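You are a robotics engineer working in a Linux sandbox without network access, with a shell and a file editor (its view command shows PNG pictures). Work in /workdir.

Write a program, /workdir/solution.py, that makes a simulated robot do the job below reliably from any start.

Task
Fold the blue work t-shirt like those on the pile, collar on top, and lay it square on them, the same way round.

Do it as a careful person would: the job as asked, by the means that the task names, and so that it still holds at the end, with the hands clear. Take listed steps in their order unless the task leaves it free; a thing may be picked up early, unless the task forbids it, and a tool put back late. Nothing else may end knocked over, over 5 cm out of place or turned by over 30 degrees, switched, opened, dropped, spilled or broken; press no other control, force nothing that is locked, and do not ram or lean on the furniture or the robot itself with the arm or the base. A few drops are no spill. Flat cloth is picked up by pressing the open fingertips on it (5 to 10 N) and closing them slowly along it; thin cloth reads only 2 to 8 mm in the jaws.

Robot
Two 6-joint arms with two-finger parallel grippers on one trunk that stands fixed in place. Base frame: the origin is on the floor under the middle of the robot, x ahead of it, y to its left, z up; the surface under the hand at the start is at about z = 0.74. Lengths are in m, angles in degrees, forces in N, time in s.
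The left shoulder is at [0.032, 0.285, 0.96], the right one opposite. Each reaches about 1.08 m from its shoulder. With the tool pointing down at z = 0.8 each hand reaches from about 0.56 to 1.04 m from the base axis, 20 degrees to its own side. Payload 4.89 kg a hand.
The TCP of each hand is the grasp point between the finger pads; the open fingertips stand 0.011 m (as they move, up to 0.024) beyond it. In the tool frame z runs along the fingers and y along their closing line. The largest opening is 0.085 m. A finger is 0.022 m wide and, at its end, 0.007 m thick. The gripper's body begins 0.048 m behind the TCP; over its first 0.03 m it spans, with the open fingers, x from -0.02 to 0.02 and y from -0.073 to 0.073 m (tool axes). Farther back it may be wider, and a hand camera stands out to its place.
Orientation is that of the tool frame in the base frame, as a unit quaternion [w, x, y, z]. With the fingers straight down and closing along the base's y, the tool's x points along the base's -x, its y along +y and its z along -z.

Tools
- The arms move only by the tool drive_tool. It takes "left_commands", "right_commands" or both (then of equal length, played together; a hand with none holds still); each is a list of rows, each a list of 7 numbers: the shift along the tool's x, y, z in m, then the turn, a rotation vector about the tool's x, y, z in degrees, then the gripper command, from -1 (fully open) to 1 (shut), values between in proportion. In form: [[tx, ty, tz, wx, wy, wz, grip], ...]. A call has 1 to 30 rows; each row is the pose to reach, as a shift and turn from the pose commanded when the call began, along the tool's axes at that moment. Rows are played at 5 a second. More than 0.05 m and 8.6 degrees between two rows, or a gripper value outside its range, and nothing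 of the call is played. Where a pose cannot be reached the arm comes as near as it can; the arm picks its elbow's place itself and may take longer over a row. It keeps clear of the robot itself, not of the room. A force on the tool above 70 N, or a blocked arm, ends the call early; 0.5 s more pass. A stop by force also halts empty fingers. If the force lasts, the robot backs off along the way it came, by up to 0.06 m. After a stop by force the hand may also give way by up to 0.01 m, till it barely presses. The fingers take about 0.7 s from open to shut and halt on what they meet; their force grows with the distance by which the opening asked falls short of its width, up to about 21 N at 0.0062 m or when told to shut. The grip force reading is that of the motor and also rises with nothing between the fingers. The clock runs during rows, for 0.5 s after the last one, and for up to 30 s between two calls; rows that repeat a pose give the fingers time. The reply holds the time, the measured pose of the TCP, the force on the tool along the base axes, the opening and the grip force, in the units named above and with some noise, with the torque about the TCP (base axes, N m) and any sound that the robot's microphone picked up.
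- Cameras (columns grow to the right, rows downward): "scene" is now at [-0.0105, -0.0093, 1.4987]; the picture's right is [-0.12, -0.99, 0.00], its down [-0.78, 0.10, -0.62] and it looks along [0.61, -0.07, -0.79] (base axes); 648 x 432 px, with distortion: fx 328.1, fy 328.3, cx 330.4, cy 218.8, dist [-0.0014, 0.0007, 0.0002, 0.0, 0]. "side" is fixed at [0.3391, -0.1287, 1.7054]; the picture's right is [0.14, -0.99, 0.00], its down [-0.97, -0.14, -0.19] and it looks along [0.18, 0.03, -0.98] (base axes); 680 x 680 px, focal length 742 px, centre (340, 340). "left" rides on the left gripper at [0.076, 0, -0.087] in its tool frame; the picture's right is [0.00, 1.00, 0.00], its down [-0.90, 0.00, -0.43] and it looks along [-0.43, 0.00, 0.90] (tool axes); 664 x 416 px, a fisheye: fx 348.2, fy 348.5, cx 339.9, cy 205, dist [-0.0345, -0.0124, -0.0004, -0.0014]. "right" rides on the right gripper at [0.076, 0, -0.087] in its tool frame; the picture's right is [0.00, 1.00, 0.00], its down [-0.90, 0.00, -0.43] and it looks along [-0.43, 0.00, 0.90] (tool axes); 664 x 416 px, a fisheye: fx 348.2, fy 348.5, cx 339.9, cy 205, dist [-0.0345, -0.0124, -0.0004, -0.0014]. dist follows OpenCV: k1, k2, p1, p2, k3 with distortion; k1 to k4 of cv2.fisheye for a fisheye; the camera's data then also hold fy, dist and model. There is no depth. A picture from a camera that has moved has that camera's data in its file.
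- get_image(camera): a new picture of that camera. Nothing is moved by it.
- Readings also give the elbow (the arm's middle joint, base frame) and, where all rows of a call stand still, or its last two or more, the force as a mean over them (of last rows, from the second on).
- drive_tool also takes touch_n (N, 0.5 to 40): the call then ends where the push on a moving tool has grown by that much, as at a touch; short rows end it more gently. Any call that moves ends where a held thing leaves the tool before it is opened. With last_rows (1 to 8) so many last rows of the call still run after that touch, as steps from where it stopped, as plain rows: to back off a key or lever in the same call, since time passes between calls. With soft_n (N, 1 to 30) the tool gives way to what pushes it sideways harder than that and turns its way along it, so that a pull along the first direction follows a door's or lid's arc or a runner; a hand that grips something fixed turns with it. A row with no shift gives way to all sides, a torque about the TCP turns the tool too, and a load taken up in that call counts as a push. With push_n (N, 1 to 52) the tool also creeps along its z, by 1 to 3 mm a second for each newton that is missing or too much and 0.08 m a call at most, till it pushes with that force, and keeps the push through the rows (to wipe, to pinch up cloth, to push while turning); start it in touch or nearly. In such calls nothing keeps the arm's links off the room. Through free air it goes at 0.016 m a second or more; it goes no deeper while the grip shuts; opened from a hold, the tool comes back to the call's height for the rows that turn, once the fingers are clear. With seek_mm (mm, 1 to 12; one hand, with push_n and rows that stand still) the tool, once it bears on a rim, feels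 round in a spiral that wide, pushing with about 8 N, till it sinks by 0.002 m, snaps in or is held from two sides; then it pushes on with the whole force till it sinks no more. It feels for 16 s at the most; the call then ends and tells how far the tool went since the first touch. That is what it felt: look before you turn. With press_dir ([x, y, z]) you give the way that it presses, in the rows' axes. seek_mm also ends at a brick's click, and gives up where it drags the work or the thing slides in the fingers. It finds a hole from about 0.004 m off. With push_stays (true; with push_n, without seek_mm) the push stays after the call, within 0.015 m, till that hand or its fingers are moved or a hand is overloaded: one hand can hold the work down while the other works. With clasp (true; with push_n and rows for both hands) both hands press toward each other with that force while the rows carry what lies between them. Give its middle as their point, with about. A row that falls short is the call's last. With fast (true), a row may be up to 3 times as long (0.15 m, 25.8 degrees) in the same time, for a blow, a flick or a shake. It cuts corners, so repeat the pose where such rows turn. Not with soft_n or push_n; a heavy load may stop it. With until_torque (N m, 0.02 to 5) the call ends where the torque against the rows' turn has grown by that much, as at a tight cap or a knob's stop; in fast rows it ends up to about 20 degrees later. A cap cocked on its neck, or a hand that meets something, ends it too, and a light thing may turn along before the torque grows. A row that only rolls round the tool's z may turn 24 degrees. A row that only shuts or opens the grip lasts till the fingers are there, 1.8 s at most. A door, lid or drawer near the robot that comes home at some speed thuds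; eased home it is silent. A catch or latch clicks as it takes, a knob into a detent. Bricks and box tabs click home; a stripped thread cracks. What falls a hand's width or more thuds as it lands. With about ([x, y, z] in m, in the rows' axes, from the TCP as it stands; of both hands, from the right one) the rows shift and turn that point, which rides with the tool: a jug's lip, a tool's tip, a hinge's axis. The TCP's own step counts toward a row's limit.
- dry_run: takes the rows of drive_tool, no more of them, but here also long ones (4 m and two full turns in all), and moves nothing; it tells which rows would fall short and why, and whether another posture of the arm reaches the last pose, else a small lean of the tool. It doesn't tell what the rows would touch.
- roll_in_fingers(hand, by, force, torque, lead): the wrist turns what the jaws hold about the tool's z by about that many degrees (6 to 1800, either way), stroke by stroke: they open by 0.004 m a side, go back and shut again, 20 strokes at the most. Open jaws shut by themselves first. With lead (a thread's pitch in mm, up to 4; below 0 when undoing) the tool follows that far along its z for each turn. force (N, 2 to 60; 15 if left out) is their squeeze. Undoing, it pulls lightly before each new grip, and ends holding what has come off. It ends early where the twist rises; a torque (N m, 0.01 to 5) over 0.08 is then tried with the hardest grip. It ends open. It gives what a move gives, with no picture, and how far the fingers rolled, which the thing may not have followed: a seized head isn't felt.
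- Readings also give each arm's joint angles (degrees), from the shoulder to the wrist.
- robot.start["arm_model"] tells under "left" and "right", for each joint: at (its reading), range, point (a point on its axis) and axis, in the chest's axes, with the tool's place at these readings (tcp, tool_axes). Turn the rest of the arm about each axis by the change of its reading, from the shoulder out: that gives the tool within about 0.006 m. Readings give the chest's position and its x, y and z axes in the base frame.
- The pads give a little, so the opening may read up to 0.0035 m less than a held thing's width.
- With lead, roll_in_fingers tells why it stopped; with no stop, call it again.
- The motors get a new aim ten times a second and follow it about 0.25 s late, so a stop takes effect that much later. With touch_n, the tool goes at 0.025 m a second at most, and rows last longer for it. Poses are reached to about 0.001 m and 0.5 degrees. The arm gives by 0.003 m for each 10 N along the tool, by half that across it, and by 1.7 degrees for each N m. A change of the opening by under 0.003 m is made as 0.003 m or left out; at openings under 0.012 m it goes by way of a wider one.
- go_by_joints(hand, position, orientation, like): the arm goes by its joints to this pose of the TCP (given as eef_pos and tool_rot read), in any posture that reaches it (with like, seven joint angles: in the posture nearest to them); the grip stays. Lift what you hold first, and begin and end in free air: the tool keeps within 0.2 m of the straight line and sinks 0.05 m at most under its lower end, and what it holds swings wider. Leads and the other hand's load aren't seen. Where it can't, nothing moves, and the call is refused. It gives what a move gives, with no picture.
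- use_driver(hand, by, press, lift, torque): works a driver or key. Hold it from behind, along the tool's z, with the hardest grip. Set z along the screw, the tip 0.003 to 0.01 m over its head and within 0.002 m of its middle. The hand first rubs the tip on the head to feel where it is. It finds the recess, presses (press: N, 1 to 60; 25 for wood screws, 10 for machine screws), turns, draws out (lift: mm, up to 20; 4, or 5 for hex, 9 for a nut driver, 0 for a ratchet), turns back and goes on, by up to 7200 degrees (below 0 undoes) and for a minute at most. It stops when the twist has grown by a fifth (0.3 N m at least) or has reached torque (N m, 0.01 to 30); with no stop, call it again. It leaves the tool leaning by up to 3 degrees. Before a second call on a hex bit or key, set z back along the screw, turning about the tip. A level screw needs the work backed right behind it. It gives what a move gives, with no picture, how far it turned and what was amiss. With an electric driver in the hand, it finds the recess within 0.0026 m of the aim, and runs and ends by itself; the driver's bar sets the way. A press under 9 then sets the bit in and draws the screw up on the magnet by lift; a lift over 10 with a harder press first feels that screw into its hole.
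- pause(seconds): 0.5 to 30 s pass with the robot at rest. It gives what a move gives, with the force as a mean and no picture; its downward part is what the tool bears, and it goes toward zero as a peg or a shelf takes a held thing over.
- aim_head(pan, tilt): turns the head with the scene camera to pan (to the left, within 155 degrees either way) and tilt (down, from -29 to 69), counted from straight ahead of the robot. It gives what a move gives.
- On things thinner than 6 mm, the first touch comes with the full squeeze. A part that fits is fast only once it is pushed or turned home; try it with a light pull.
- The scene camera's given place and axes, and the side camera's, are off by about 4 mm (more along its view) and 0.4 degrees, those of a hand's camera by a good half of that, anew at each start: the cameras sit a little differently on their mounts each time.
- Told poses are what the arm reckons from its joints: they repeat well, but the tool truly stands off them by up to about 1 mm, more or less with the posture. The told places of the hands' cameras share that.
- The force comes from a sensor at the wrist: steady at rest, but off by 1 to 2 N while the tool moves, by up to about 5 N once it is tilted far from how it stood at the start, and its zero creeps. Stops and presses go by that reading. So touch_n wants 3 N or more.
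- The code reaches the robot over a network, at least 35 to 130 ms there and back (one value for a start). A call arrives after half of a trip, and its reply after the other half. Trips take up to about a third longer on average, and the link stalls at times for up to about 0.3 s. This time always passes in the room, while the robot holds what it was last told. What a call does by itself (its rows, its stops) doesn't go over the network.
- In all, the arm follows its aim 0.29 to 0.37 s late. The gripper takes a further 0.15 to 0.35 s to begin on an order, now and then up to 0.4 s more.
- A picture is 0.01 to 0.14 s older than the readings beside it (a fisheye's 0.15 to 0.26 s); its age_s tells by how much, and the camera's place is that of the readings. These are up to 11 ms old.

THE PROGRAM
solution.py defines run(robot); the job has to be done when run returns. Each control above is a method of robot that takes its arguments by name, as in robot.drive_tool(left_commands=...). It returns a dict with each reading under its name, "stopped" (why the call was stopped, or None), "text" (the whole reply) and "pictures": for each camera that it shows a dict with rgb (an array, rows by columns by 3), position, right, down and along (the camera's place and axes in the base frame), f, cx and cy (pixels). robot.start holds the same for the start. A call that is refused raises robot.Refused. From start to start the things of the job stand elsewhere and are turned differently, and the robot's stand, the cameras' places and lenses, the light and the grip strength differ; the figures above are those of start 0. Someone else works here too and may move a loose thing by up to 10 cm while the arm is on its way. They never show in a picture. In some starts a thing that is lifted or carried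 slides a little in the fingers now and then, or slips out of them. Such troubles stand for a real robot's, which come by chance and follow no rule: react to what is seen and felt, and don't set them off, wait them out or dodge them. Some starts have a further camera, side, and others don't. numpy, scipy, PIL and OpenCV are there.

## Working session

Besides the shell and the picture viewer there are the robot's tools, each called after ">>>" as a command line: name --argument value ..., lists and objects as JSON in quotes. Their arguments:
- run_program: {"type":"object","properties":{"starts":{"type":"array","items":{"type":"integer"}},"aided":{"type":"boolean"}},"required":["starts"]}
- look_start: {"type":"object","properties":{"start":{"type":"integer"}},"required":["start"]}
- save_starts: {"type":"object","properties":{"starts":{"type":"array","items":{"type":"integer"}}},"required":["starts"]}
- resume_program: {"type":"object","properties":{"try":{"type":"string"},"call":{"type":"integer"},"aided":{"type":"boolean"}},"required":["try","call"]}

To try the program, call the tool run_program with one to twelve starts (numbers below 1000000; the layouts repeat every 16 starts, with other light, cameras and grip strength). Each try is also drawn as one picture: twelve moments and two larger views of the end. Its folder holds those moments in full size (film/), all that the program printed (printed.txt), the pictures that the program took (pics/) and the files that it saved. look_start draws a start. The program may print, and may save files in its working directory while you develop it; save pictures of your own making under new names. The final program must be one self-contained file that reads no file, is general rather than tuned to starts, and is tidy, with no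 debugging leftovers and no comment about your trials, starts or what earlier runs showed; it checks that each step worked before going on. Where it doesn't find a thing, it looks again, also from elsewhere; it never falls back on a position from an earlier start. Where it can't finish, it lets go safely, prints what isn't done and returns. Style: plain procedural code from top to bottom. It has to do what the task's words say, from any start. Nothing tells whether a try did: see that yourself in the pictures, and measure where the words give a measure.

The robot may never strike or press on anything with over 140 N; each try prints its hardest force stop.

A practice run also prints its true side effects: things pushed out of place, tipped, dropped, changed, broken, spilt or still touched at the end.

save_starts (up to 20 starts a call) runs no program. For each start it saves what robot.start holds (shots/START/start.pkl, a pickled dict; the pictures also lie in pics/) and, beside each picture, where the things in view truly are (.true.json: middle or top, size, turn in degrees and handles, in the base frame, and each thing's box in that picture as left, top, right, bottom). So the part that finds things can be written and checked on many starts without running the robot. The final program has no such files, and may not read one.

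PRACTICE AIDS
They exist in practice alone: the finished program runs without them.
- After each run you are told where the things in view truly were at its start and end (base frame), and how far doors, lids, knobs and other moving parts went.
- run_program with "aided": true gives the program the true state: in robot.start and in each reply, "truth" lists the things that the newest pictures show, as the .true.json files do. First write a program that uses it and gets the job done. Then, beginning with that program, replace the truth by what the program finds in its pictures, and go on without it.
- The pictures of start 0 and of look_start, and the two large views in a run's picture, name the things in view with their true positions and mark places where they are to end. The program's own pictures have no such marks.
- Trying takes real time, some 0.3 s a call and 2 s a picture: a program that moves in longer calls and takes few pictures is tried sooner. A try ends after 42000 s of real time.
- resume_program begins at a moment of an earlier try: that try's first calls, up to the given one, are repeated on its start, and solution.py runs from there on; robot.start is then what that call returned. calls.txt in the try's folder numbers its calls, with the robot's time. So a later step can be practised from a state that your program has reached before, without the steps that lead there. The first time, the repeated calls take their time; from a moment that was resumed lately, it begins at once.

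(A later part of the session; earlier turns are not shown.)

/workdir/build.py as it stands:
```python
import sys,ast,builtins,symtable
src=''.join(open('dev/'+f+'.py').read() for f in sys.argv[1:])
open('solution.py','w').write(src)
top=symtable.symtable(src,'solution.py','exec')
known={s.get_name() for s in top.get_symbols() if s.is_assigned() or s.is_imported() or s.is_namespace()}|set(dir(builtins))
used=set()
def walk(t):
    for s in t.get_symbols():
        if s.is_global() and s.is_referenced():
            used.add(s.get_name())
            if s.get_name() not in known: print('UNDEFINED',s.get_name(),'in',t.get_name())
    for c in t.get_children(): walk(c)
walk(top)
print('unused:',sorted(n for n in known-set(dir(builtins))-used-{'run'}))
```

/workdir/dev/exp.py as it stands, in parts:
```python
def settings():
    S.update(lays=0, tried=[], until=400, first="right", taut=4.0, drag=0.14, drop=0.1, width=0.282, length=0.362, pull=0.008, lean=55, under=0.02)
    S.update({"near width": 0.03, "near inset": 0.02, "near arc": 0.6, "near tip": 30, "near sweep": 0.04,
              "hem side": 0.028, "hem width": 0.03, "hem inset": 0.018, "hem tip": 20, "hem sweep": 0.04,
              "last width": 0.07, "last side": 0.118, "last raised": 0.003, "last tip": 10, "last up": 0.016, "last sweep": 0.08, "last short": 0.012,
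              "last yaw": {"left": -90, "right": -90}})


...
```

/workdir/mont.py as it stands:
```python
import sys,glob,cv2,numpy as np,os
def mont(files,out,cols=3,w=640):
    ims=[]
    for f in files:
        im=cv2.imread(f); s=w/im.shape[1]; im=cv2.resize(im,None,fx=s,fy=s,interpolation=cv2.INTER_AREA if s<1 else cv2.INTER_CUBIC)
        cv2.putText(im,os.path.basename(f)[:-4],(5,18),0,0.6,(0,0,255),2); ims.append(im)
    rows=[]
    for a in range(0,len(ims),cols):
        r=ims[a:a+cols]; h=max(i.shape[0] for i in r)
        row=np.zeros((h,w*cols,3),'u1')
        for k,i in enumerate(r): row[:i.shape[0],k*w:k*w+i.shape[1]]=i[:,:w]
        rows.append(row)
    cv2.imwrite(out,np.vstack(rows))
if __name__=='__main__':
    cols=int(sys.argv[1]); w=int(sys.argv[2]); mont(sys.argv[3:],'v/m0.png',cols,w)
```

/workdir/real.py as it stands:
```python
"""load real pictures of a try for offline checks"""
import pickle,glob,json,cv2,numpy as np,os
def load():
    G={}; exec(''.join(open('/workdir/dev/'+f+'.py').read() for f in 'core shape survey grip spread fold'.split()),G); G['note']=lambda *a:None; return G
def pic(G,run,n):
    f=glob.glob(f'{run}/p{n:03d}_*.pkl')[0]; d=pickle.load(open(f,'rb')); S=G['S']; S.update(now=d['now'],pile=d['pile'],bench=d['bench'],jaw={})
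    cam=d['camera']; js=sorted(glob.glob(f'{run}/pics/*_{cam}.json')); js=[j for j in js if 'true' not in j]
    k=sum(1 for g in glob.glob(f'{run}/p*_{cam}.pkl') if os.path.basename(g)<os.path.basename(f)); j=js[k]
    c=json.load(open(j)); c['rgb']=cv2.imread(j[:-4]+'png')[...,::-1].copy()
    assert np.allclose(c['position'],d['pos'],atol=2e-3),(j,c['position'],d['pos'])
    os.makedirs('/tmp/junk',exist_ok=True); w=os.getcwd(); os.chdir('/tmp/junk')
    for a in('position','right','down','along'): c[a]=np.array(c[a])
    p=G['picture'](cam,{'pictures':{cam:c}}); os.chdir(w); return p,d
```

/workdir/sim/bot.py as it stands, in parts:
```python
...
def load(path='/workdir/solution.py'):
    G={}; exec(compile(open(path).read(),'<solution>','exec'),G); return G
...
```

```bash
cd /workdir; tail -22 /tmp/s9/log.txt | cut -c1-220; python3 - <<'EOF'
import json,glob
f=sorted(glob.glob('/workdir/shots/9/pics/*scene*.true.json'))[0]; print(open(f).read()[:1500])
EOF
```

```text
t=71.0 n=4 real=1 | l [ 0.497 -0.277  0.882] F[0.0, 0.0, 0.0] w=0.045 | r [ 0.737 -0.271  0.883] F[0.0, 0.0, 0.0] w=0.045
   truth left [[0.49, -0.175, 0.823], [0.652, -0.131, 0.753], [0.58, -0.166, 0.748], [0.532, -0.147, 0.744]] [0.633, -0.263, 0.741] None 0.825
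   pic 20 left
   truth right [[0.49, -0.177, 0.823], [0.652, -0.131, 0.753], [0.58, -0.166, 0.748], [0.532, -0.147, 0.744]] [0.633, -0.263, 0.741] None 0.825
   pic 21 right
target left [0.497, -0.277] [-0.025, 1.0] 0 -> [0.497, -0.275] [-0.025, 1.0]
target right [0.733, -0.271] [-0.025, 1.0] 0 -> [0.733, -0.268] [-0.025, 1.0]
t=73.1 n=5 real=1 | l [ 0.497 -0.283  0.765] F[0.0, 0.0, 0.0] w=0.0 | r [ 0.737 -0.276  0.766] F[0.0, 0.0, 0.0] w=0.0
t=74.8 n=5 real=1 | l [ 0.497 -0.292  0.767] F[0.0, 0.0, 0.0] w=0.0 | r [ 0.737 -0.285  0.769] F[0.0, 0.0, 0.0] w=0.0
t=76.2 n=1 real=1 | l [ 0.497 -0.292  0.767] F[0.0, 0.0, 0.0] w=0.045 | r [ 0.737 -0.285  0.769] F[0.0, 0.0, 0.0] w=0.045
t=77.7 n=4 real=1 | l [ 0.497 -0.277  0.882] F[0.0, 0.0, 0.0] w=0.045 | r [ 0.737 -0.271  0.883] F[0.0, 0.0, 0.0] w=0.045
   truth left [[0.492, -0.186, 0.824], [0.652, -0.131, 0.753], [0.58, -0.167, 0.748], [0.532, -0.147, 0.744]] [0.633, -0.263, 0.741] None 0.826
   pic 22 left
   truth right [[0.492, -0.185, 0.824], [0.652, -0.131, 0.753], [0.58, -0.167, 0.748], [0.532, -0.147, 0.744]] [0.633, -0.263, 0.741] None 0.826
   pic 23 right
target left [0.497, -0.277] [-0.025, 1.0] 0 -> [0.497, -0.276] [-0.025, 1.0]
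target right [0.733, -0.271] [-0.025, 1.0] 0 -> [0.733, -0.268] [-0.025, 1.0]
t=79.8 n=5 real=1 | l [ 0.497 -0.28   0.765] F[0.0, 0.0, 0.0] w=0.0 | r [ 0.737 -0.272  0.766] F[0.0, 0.0, 0.0] w=0.0
t=81.5 n=5 real=0 | l [ 0.497 -0.289  0.767] F[0.0, 0.0, 0.0] w=0.0 | r [ 0.737 -0.281  0.769] F[0.0, 0.0, 0.0] w=0.0
TROUBLE the shirt was not laid on the pile
t=82.9 n=1 real=0 | l [ 0.497 -0.289  0.767] F[0.0, 0.0, 0.0] w=0.045 | r [ 0.737 -0.281  0.769] F[0.0, 0.0, 0.0] w=0.045
t=86.4 n=14 real=0 | l [0.42 0.62 1.05] F[0.0, 0.0, 0.0] w=0.045 | r [ 0.42 -0.4   1.05] F[0.0, 0.0, 0.0] w=0.045
{"time_s": 0.0, "things": [{"name": "blue work t-shirt", "centre": [0.567, -0.054, 0.781], "corners": [[0.422, -0.045, 0.752], [0.58, -0.167, 0.769], [0.705, -0.023, 0.742], [0.545, 0.064, 0.747]], "top_z": 0.881, "own_corners": [[0.425, -0.042, 0.742], [0.563, -0.036, 0.741], [0.501, -0.148, 0.743], [0.482, 0.007, 0.741]], "lies_open": 0.13, "neck": [0.706, -0.03, 0.749], "box": [284, 186, 349, 257]}, {"name": "folded blue work t-shirt", "centre": [0.607, -0.564, 0.769], "size": [0.286, 0.372, 0.02], "yaw": -104.0, "tilt": 0, "foot_top_z": [0.76, 0.779], "box": [409, 162, 495, 234]}, {"name": "folded blue work t-shirt", "centre": [0.622, -0.558, 0.749], "size": [0.286, 0.372, 0.02], "yaw": -107.0, "tilt": 0, "foot_top_z": [0.736, 0.762], "box": [407, 166, 489, 236]}]}
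```

View /workdir/v/m0.png

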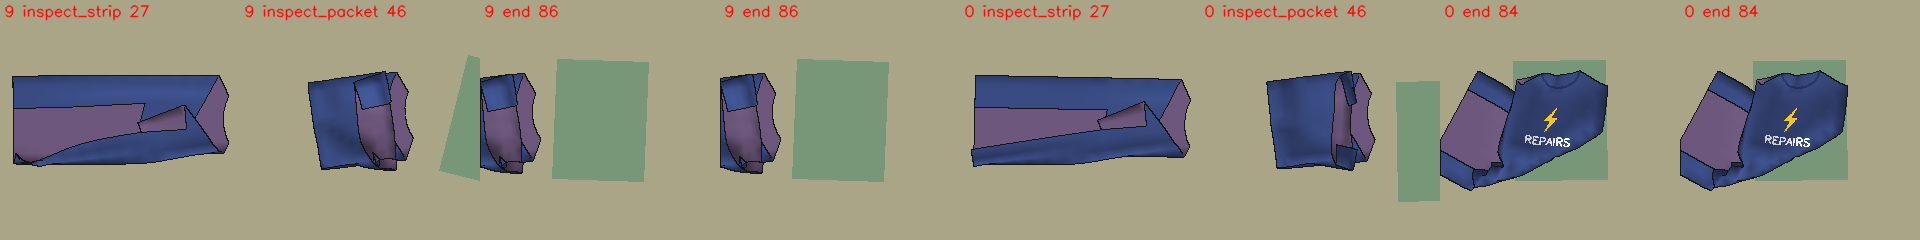

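```bash
cd /workdir && sed -i 's/under=0.02)/under=0.027)/' dev/exp.py && python3 build.py core shape survey grip spread fold exp
```

```text
unused: ['clearance']
```

>>> resume_program --try "017_start9" --call 123 --aided true

```text
start 9: the program ran to its end; ended at 321 s after 75 calls; force stops 0; side effects: none; picture: runs/020_start9/film.png
truly, at the start (base frame, m): blue work t-shirt middle [0.567, -0.054, 0.781], its own corners (two of the hem, then the upper outer ends) [[0.425, -0.042, 0.742], [0.563, -0.036, 0.741], [0.501, -0.148, 0.743], [0.482, 0.007, 0.741]], the middle of its top edge [0.706, -0.03, 0.749], 13% lying open; folded blue work t-shirt middle [0.607, -0.564, 0.769], turned -104.0 degrees; folded blue work t-shirt middle [0.622, -0.558, 0.749], turned -107.0 degrees
truly, at the end (base frame, m): blue work t-shirt middle [0.576, -0.557, 0.791], its own corners (two of the hem, then the upper outer ends) [[0.742, -0.506, 0.791], [0.675, -0.688, 0.789], [0.623, -0.528, 0.804], [0.559, -0.551, 0.784]], the middle of its top edge [0.74, -0.594, 0.781], 28% lying open; folded blue work t-shirt middle [0.606, -0.559, 0.769], turned -103.0 degrees; folded blue work t-shirt middle [0.622, -0.555, 0.749], turned -104.0 degrees
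```

```bash
cd /workdir; R=runs/020_start9; grep -v -E "^   pic" $R/log.txt | cut -c1-200 | tail -n +28 | uniq -f2; ls $R | grep '^d' | tr '\n' ' '; ls $R/pics/*.png | xargs -n1 basename | tr '\n' ' '
```

```text
strip side -1 [(0.07, -0.13), (0.12, -0.129), (0.16, -0.129), (0.21, -0.129), (0.25, -0.129), (0.3, -0.13), (0.53, -0.132), (0.57, -0.133), (0.6, -0.135)]
strip [0.62, -0.255, 90.045] length 0.684 width 0.287
hem plans [(-0.17, 'right')]
travel (2, 2) 0.012
t=238.3 n=10 real=2 | l [0.742 0.428 0.881] F[-0.8, 0.3, 0.1] w=0.0452 | r [0.496 0.429 0.882] F[0.6, 1.3, 1.0] w=0.0449
   truth right [[0.523, 0.431, 0.76], [0.663, 0.41, 0.753], [0.559, -0.122, 0.745], [0.672, -0.09, 0.763]] [0.611, -0.239, 0.742] 0.53 0.769
target right [0.511, 0.429] [0.001, -1.0] 0 -> [0.511, 0.43] [0.001, -1.0]
target left [0.741, 0.429] [0.001, -1.0] 0 -> [0.741, 0.425] [0.001, -1.0]
t=240.2 n=5 real=10 | l [0.741 0.407 0.767] F[-2.1, 0.7, 9.6] w=0.0309 | r [0.5   0.412 0.769] F[-0.2, 1.0, 9.4] w=0.0303
t=242.4 n=5 real=33 | l [0.742 0.394 0.768] F[-1.4, 3.3, 15.2] w=0.0024 | r [0.499 0.398 0.77 ] F[0.9, 3.6, 13.4] w=0.0037
hem [0.627, 0.396] 0.289 pull 0.0 fold [0.627, 0.107]
t=248.3 n=25 real=64 | l [ 0.744 -0.175  0.783] F[-1.4, 0.9, 0.6] w=0.0024 | r [ 0.496 -0.174  0.78 ] F[1.0, 1.8, 2.2] w=0.0031
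   truth left [[0.524, -0.182, 0.772], [0.72, -0.168, 0.748], [0.56, -0.124, 0.745], [0.673, -0.093, 0.758]] [0.611, -0.239, 0.742] 0.3 0.782
   truth right [[0.523, -0.191, 0.765], [0.72, -0.168, 0.748], [0.559, -0.124, 0.745], [0.673, -0.093, 0.758]] [0.611, -0.239, 0.742] 0.3 0.782
t=250.9 n=8 real=23 | l [ 0.742 -0.228  0.832] F[-1.2, 0.7, -0.1] w=0.0303 | r [ 0.495 -0.229  0.834] F[0.7, 0.8, 0.5] w=0.0303
t=253.3 n=4 real=6 | l [ 0.742 -0.227  0.832] F[-0.5, 0.6, -0.2] w=0.0303 | r [ 0.42  -0.401  1.05 ] F[-0.2, 0.4, 0.1] w=0.0452
t=255.7 n=9 real=1 | l [ 0.62  -0.165  1.12 ] F[-1.3, 0.2, 0.3] w=0.0853 | r [ 0.421 -0.4    1.05 ] F[0.4, 0.4, 0.0] w=0.0452
   truth left [[0.525, -0.205, 0.749], [0.721, -0.182, 0.75], [0.559, -0.131, 0.745], [0.674, -0.099, 0.758]] [0.613, -0.247, 0.743] 0.3 0.783
packet [0.621, -0.265, 90.96] [0.62, -0.255, 90.045] length 0.368 width 0.301
t=258.2 n=4 real=1 | l [ 0.62  -0.165  1.12 ] F[-0.8, 0.7, 0.2] w=0.0853 | r [ 0.444 -0.52   1.14 ] F[-0.4, 0.6, -0.1] w=0.0853
   truth right [[0.525, -0.205, 0.749], [0.721, -0.182, 0.75], [0.559, -0.131, 0.745], [0.674, -0.099, 0.758]] [0.613, -0.247, 0.743] 0.3 0.783
pile seen [0.613, -0.566, -14.56] 0.267 [([0.607, -0.564, 0.769], -14.0), ([0.622, -0.558, 0.749], -17.0)]
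t=260.9 n=8 real=1 | l [ 0.62  -0.165  1.12 ] F[-0.5, 0.7, 0.3] w=0.0853 | r [ 0.565 -0.748  0.873] F[-0.3, -0.1, 0.6] w=0.0802
t=264.7 n=16 real=4 | l [ 0.62  -0.165  1.12 ] F[-0.5, 0.1, -0.5] w=0.0853 | r [ 0.617 -0.59   0.758] F[-0.3, -1.2, -0.4] w=0.0802
t=266.4 n=5 real=1 | l [ 0.62  -0.165  1.12 ] F[-0.3, 0.2, -0.3] w=0.0853 | r [ 0.618 -0.63   0.912] F[-0.2, 0.0, -0.2] w=0.0802
t=268.8 n=9 real=1 | l [ 0.62  -0.165  1.12 ] F[-0.1, 0.8, 0.2] w=0.0853 | r [ 0.443 -0.44   1.14 ] F[0.2, 0.2, 0.0] w=0.0853
   truth right [[0.525, -0.205, 0.749], [0.721, -0.182, 0.75], [0.559, -0.131, 0.745], [0.674, -0.099, 0.758]] [0.613, -0.247, 0.743] 0.3 0.783
pile seen [0.615, -0.439, 1.219] 0.263 [([0.608, -0.437, 0.769], 2.0), ([0.625, -0.436, 0.749], -1.0)]
travel (2, 0) 0.047
t=274.8 n=25 real=3 | l [ 0.502 -0.246  0.876] F[-0.4, 0.8, 0.2] w=0.0704 | r [ 0.741 -0.242  0.877] F[-0.2, 0.2, 0.0] w=0.0704
   truth left [[0.525, -0.205, 0.749], [0.721, -0.182, 0.75], [0.559, -0.131, 0.745], [0.674, -0.099, 0.758]] [0.613, -0.247, 0.743] 0.3 0.783
target left [0.502, -0.246] [-0.017, 1.0] 0 -> [0.502, -0.239] [-0.017, 1.0]
target right [0.738, -0.242] [-0.017, 1.0] 0 -> [0.738, -0.239] [-0.017, 1.0]
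t=276.6 n=5 real=11 | l [ 0.502 -0.201  0.762] F[-1.6, 1.9, 9.4] w=0.0717 | r [ 0.74  -0.201  0.764] F[-1.9, 0.9, 8.7] w=0.0717
t=279.0 n=5 real=42 | l [ 0.501 -0.169  0.77 ] F[-1.0, -0.4, 20.0] w=0.0211 | r [ 0.743 -0.167  0.774] F[-0.3, -0.7, 18.1] w=0.0112
last grip [0.62, -0.168] 0.237 0.271 deep 0.072
   truth left [[0.527, -0.181, 0.767], [0.724, -0.167, 0.755], [0.56, -0.131, 0.745], [0.674, -0.1, 0.758]] [0.612, -0.207, 0.746] 0.26 0.783
   truth right [[0.527, -0.18, 0.767], [0.724, -0.167, 0.755], [0.56, -0.131, 0.745], [0.674, -0.1, 0.758]] [0.612, -0.207, 0.747] 0.26 0.783
t=286.0 n=30 real=117 | l [ 0.41  -0.258  1.098] F[-0.3, 0.0, -1.2] w=0.0075 | r [ 0.47  -0.496  1.101] F[-0.2, 0.5, -0.6] w=0.0082
t=287.8 n=6 real=32 | l [ 0.403 -0.317  1.104] F[-0.1, -0.8, -0.5] w=0.0075 | r [ 0.408 -0.57   1.104] F[-0.4, 0.8, -0.8] w=0.0082
   truth scene [[0.4, -0.352, 1.102], [0.405, -0.552, 1.083], [0.392, -0.407, 0.991], [0.43, -0.443, 0.934]] [0.373, -0.437, 1.082] 0.06 1.11
   truth left [[0.4, -0.352, 1.102], [0.405, -0.552, 1.083], [0.392, -0.407, 0.991], [0.43, -0.443, 0.934]] [0.373, -0.437, 1.082] 0.07 1.11
   truth right [[0.4, -0.352, 1.102], [0.405, -0.552, 1.083], [0.392, -0.407, 0.991], [0.429, -0.443, 0.933]] [0.373, -0.437, 1.081] 0.06 1.11
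t=294.2 n=19 real=88 | l [ 0.688 -0.308  0.822] F[-1.8, -0.5, 3.2] w=0.0075 | r [ 0.697 -0.565  0.822] F[-2.4, 0.1, 5.1] w=0.0085
   truth scene [[0.686, -0.343, 0.826], [0.693, -0.547, 0.801], [0.615, -0.403, 0.806], [0.559, -0.44, 0.784]] [0.664, -0.434, 0.815] 0.25 0.833
t=297.9 n=8 real=28 | l [ 0.782 -0.302  0.871] F[-0.4, -0.1, -0.6] w=0.0347 | r [ 0.795 -0.562  0.873] F[0.0, -0.8, -0.2] w=0.0357
   truth left [[0.727, -0.353, 0.791], [0.706, -0.545, 0.789], [0.616, -0.403, 0.804], [0.56, -0.441, 0.784]] [0.746, -0.439, 0.781] 0.29 0.817
t=302.5 n=14 real=3 | l [0.42 0.62 1.05] F[-0.3, 0.4, 0.1] w=0.0449 | r [ 0.795 -0.562  0.873] F[0.1, -0.1, 0.0] w=0.0357
t=305.8 n=9 real=2 | l [0.42  0.62  1.051] F[-0.8, 0.7, 0.0] w=0.0449 | r [ 0.443 -0.443  1.138] F[-0.2, 0.0, -0.3] w=0.0853
   truth right [[0.727, -0.353, 0.791], [0.706, -0.545, 0.789], [0.616, -0.403, 0.804], [0.56, -0.441, 0.784]] [0.746, -0.439, 0.781] 0.29 0.817
t=309.0 n=8 real=2 | l [0.42 0.62 1.05] F[-0.5, 0.4, -0.2] w=0.0449 | r [ 0.61  -0.244  0.878] F[-1.0, 0.6, -0.2] w=0.0802
t=313.6 n=16 real=27 | l [0.42  0.621 1.05 ] F[-0.5, 0.4, 0.3] w=0.0449 | r [ 0.653 -0.41   0.766] F[-4.0, 6.8, 10.4] w=0.0819
   >> stopped in row 3 (right hand): the held thing left the tool; the commanded pose is now the measured one
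t=314.7 n=5 real=2 | l [0.42 0.62 1.05] F[-0.7, 0.3, 0.0] w=0.0449 | r [ 0.661 -0.382  0.809] F[-1.0, 0.1, -0.5] w=0.0796
t=315.9 n=3 real=1 | l [0.42 0.62 1.05] F[-0.2, 0.2, -0.1] w=0.0449 | r [ 0.663 -0.373  0.916] F[-1.2, 0.4, -0.9] w=0.0796
t=318.4 n=9 real=1 | l [0.42 0.62 1.05] F[-0.2, 0.9, -0.2] w=0.0449 | r [ 0.448 -0.522  1.141] F[0.0, 0.6, -0.4] w=0.0853
   truth right [[0.742, -0.506, 0.791], [0.675, -0.688, 0.789], [0.623, -0.528, 0.804], [0.559, -0.551, 0.784]] [0.74, -0.594, 0.781] 0.28 0.817
pile seen [0.607, -0.563, -15.076] 0.315 [([0.606, -0.559, 0.769], -13.0), ([0.622, -0.555, 0.749], -14.0)]
t=319.7 n=3 real=1 | l [0.42 0.62 1.05] F[-0.3, 0.8, 0.0] w=0.0449 | r [ 0.42  -0.401  1.05 ] F[-0.3, -0.4, 0.3] w=0.0452
   truth scene [[0.742, -0.506, 0.791], [0.675, -0.688, 0.789], [0.623, -0.528, 0.804], [0.559, -0.551, 0.784]] [0.74, -0.594, 0.781] 0.28 0.817
d001_flat.png d002_pulled.png d003_rolled.png d004_left_near.png d005_right_near.png d006_strip.png d007_left_hem.png d008_right_hem.png d009_packet.png d010_left_pinched.png d011_right_pinched.png d012_head_over.png d013_side_over.png d014_left_over.png d015_right_over.png d016_head_down.png d017_side_down.png d018_left_down.png d019_right_down.png d020_left_free.png d021_right_free.png d022_onpile.png d023_head_end.png d024_side_end.png 153_right.png 154_left.png 156_right.png 157_left.png 163_scene.png 165_scene.png 166_left.png 167_right.png 171_right.png 172_left.png 174_right.png 175_left.png 180_left.png 181_right.png 186_left.png 188_right.png 193_right.png 196_left.png 197_right.png 200_left.png 201_right.png 206_scene.png 207_side.png 208_left.png 209_right.png 212_scene.png 213_side.png 214_left.png 215_right.png 217_left.png 218_right.png 221_right.png 228_right.png 231_scene.png 232_side.png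 
```

```bash
cd /workdir && R=runs/020_start9 && python3 mont.py 3 640 $R/pics/186_left.png $R/pics/196_left.png $R/pics/197_right.png $R/d010* $R/d011* $R/d012* $R/d014* $R/d015* $R/d016* $R/d018* $R/d019* $R/d020* $R/d021* $R/d022* $R/pics/228_right.png
```

```text
(no output)
```

View /workdir/v/m0.png

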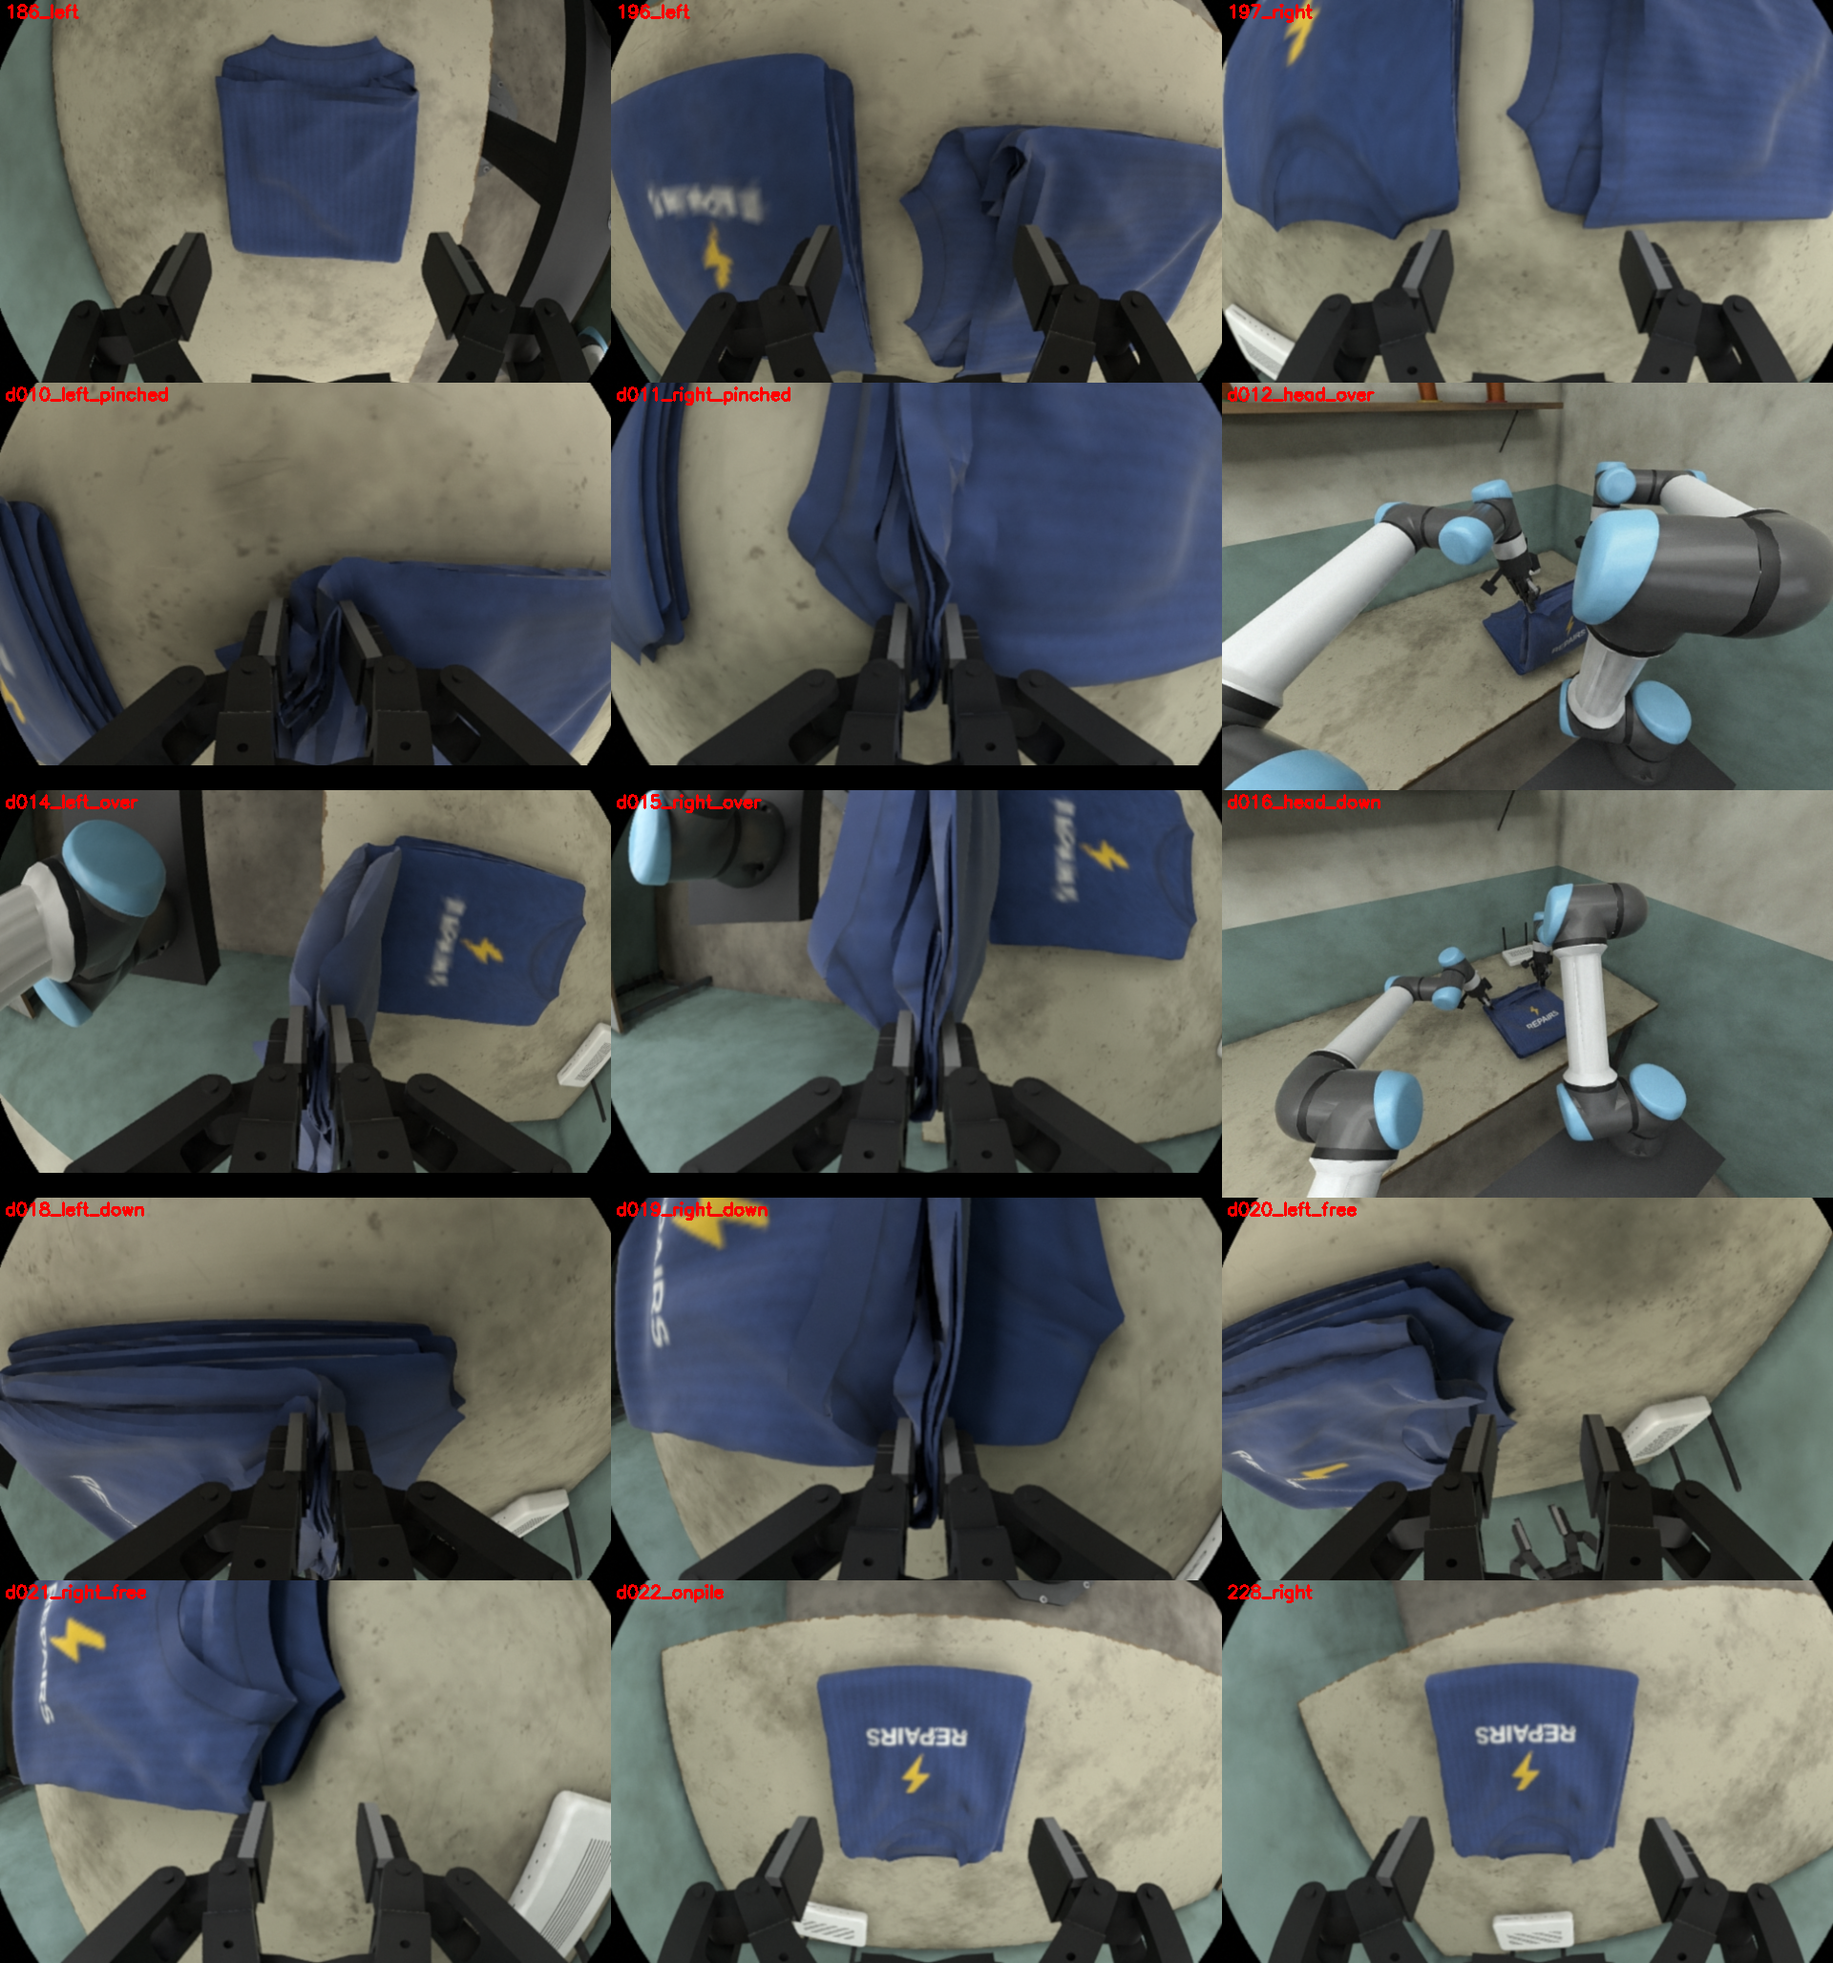

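```bash
cd /workdir && R=runs/020_start9 && ls $R/*.pkl | tail -8 | tr '\n' ' '; python3 - <<'EOF'
import pickle,glob
for f in sorted(glob.glob('/workdir/runs/020_start9/p*.pkl'))[14:]:
    d=pickle.load(open(f,'rb')); t=d['truth']; print(f[-16:],d['now']['time_s'],t['corners'],t['top_z'],t['neck'])
EOF
grep "   pic" $R/log.txt | tail -4; SQ=1 SZ=0.26 W=620 Z=0.79 python3 crop.py 020 9:16 9:29 9:31
```

```text
runs/020_start9/p025_scene.pkl runs/020_start9/p026_left.pkl runs/020_start9/p027_right.pkl runs/020_start9/p028_left.pkl runs/020_start9/p029_right.pkl runs/020_start9/p030_right.pkl runs/020_start9/p031_right.pkl runs/020_start9/p032_scene.pkl t9/p015_left.pkl 255.7 [[0.476, 0.088, 0.777], [0.485, -0.229, 0.747], [0.757, -0.233, 0.748], [0.764, 0.095, 0.752]] 0.783 [0.613, -0.247, 0.743]
9/p016_right.pkl 258.2 [[0.476, 0.088, 0.777], [0.485, -0.229, 0.747], [0.757, -0.233, 0.748], [0.764, 0.095, 0.752]] 0.783 [0.613, -0.247, 0.743]
9/p017_right.pkl 268.8 [[0.476, 0.088, 0.777], [0.485, -0.229, 0.747], [0.757, -0.233, 0.748], [0.764, 0.095, 0.752]] 0.783 [0.613, -0.247, 0.743]
t9/p018_left.pkl 274.8 [[0.476, 0.088, 0.777], [0.485, -0.229, 0.747], [0.757, -0.233, 0.748], [0.764, 0.095, 0.752]] 0.783 [0.613, -0.247, 0.743]
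9/p019_right.pkl 274.8 [[0.476, 0.088, 0.777], [0.485, -0.229, 0.747], [0.757, -0.233, 0.748], [0.764, 0.095, 0.752]] 0.783 [0.613, -0.247, 0.743]
t9/p020_left.pkl 279.0 [[0.48, 0.089, 0.779], [0.525, -0.218, 0.741], [0.766, -0.176, 0.774], [0.761, 0.095, 0.752]] 0.783 [0.612, -0.207, 0.746]
9/p021_right.pkl 279.0 [[0.48, 0.089, 0.779], [0.525, -0.218, 0.741], [0.765, -0.177, 0.774], [0.761, 0.095, 0.752]] 0.783 [0.612, -0.207, 0.747]
9/p022_scene.pkl 289.3 [[0.382, -0.589, 1.015], [0.429, -0.592, 0.842], [0.444, -0.299, 0.828], [0.383, -0.312, 0.993]] 1.11 [0.373, -0.437, 1.082]
t9/p023_left.pkl 289.3 [[0.382, -0.589, 1.015], [0.429, -0.592, 0.842], [0.444, -0.299, 0.828], [0.383, -0.312, 0.993]] 1.11 [0.373, -0.437, 1.082]
9/p024_right.pkl 289.3 [[0.377, -0.584, 0.987], [0.428, -0.592, 0.842], [0.443, -0.299, 0.828], [0.383, -0.312, 0.993]] 1.11 [0.373, -0.437, 1.081]
9/p025_scene.pkl 295.3 [[0.435, -0.296, 0.795], [0.43, -0.593, 0.785], [0.701, -0.586, 0.827], [0.691, -0.292, 0.817]] 0.833 [0.664, -0.434, 0.815]
t9/p026_left.pkl 295.3 [[0.435, -0.296, 0.795], [0.43, -0.593, 0.785], [0.701, -0.586, 0.827], [0.691, -0.292, 0.817]] 0.833 [0.664, -0.434, 0.815]
9/p027_right.pkl 295.3 [[0.435, -0.296, 0.795], [0.43, -0.593, 0.785], [0.701, -0.586, 0.827], [0.691, -0.292, 0.817]] 0.833 [0.664, -0.434, 0.815]
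t9/p028_left.pkl 297.9 [[0.435, -0.297, 0.797], [0.433, -0.595, 0.784], [0.749, -0.58, 0.791], [0.735, -0.298, 0.793]] 0.817 [0.746, -0.439, 0.781]
9/p029_right.pkl 297.9 [[0.435, -0.297, 0.797], [0.433, -0.595, 0.784], [0.749, -0.58, 0.791], [0.735, -0.298, 0.793]] 0.817 [0.746, -0.439, 0.781]
9/p030_right.pkl 305.8 [[0.435, -0.297, 0.797], [0.433, -0.595, 0.784], [0.749, -0.58, 0.791], [0.735, -0.298, 0.793]] 0.817 [0.746, -0.439, 0.781]
9/p031_right.pkl 318.4 [[0.398, -0.669, 0.784], [0.699, -0.738, 0.783], [0.763, -0.455, 0.793], [0.473, -0.38, 0.796]] 0.817 [0.74, -0.594, 0.781]
9/p032_scene.pkl 320.9 [[0.398, -0.669, 0.784], [0.699, -0.738, 0.783], [0.763, -0.455, 0.793], [0.473, -0.38, 0.796]] 0.817 [0.74, -0.594, 0.781]
   pic 29 right
   pic 30 right
   pic 31 right
   pic 32 scene
```

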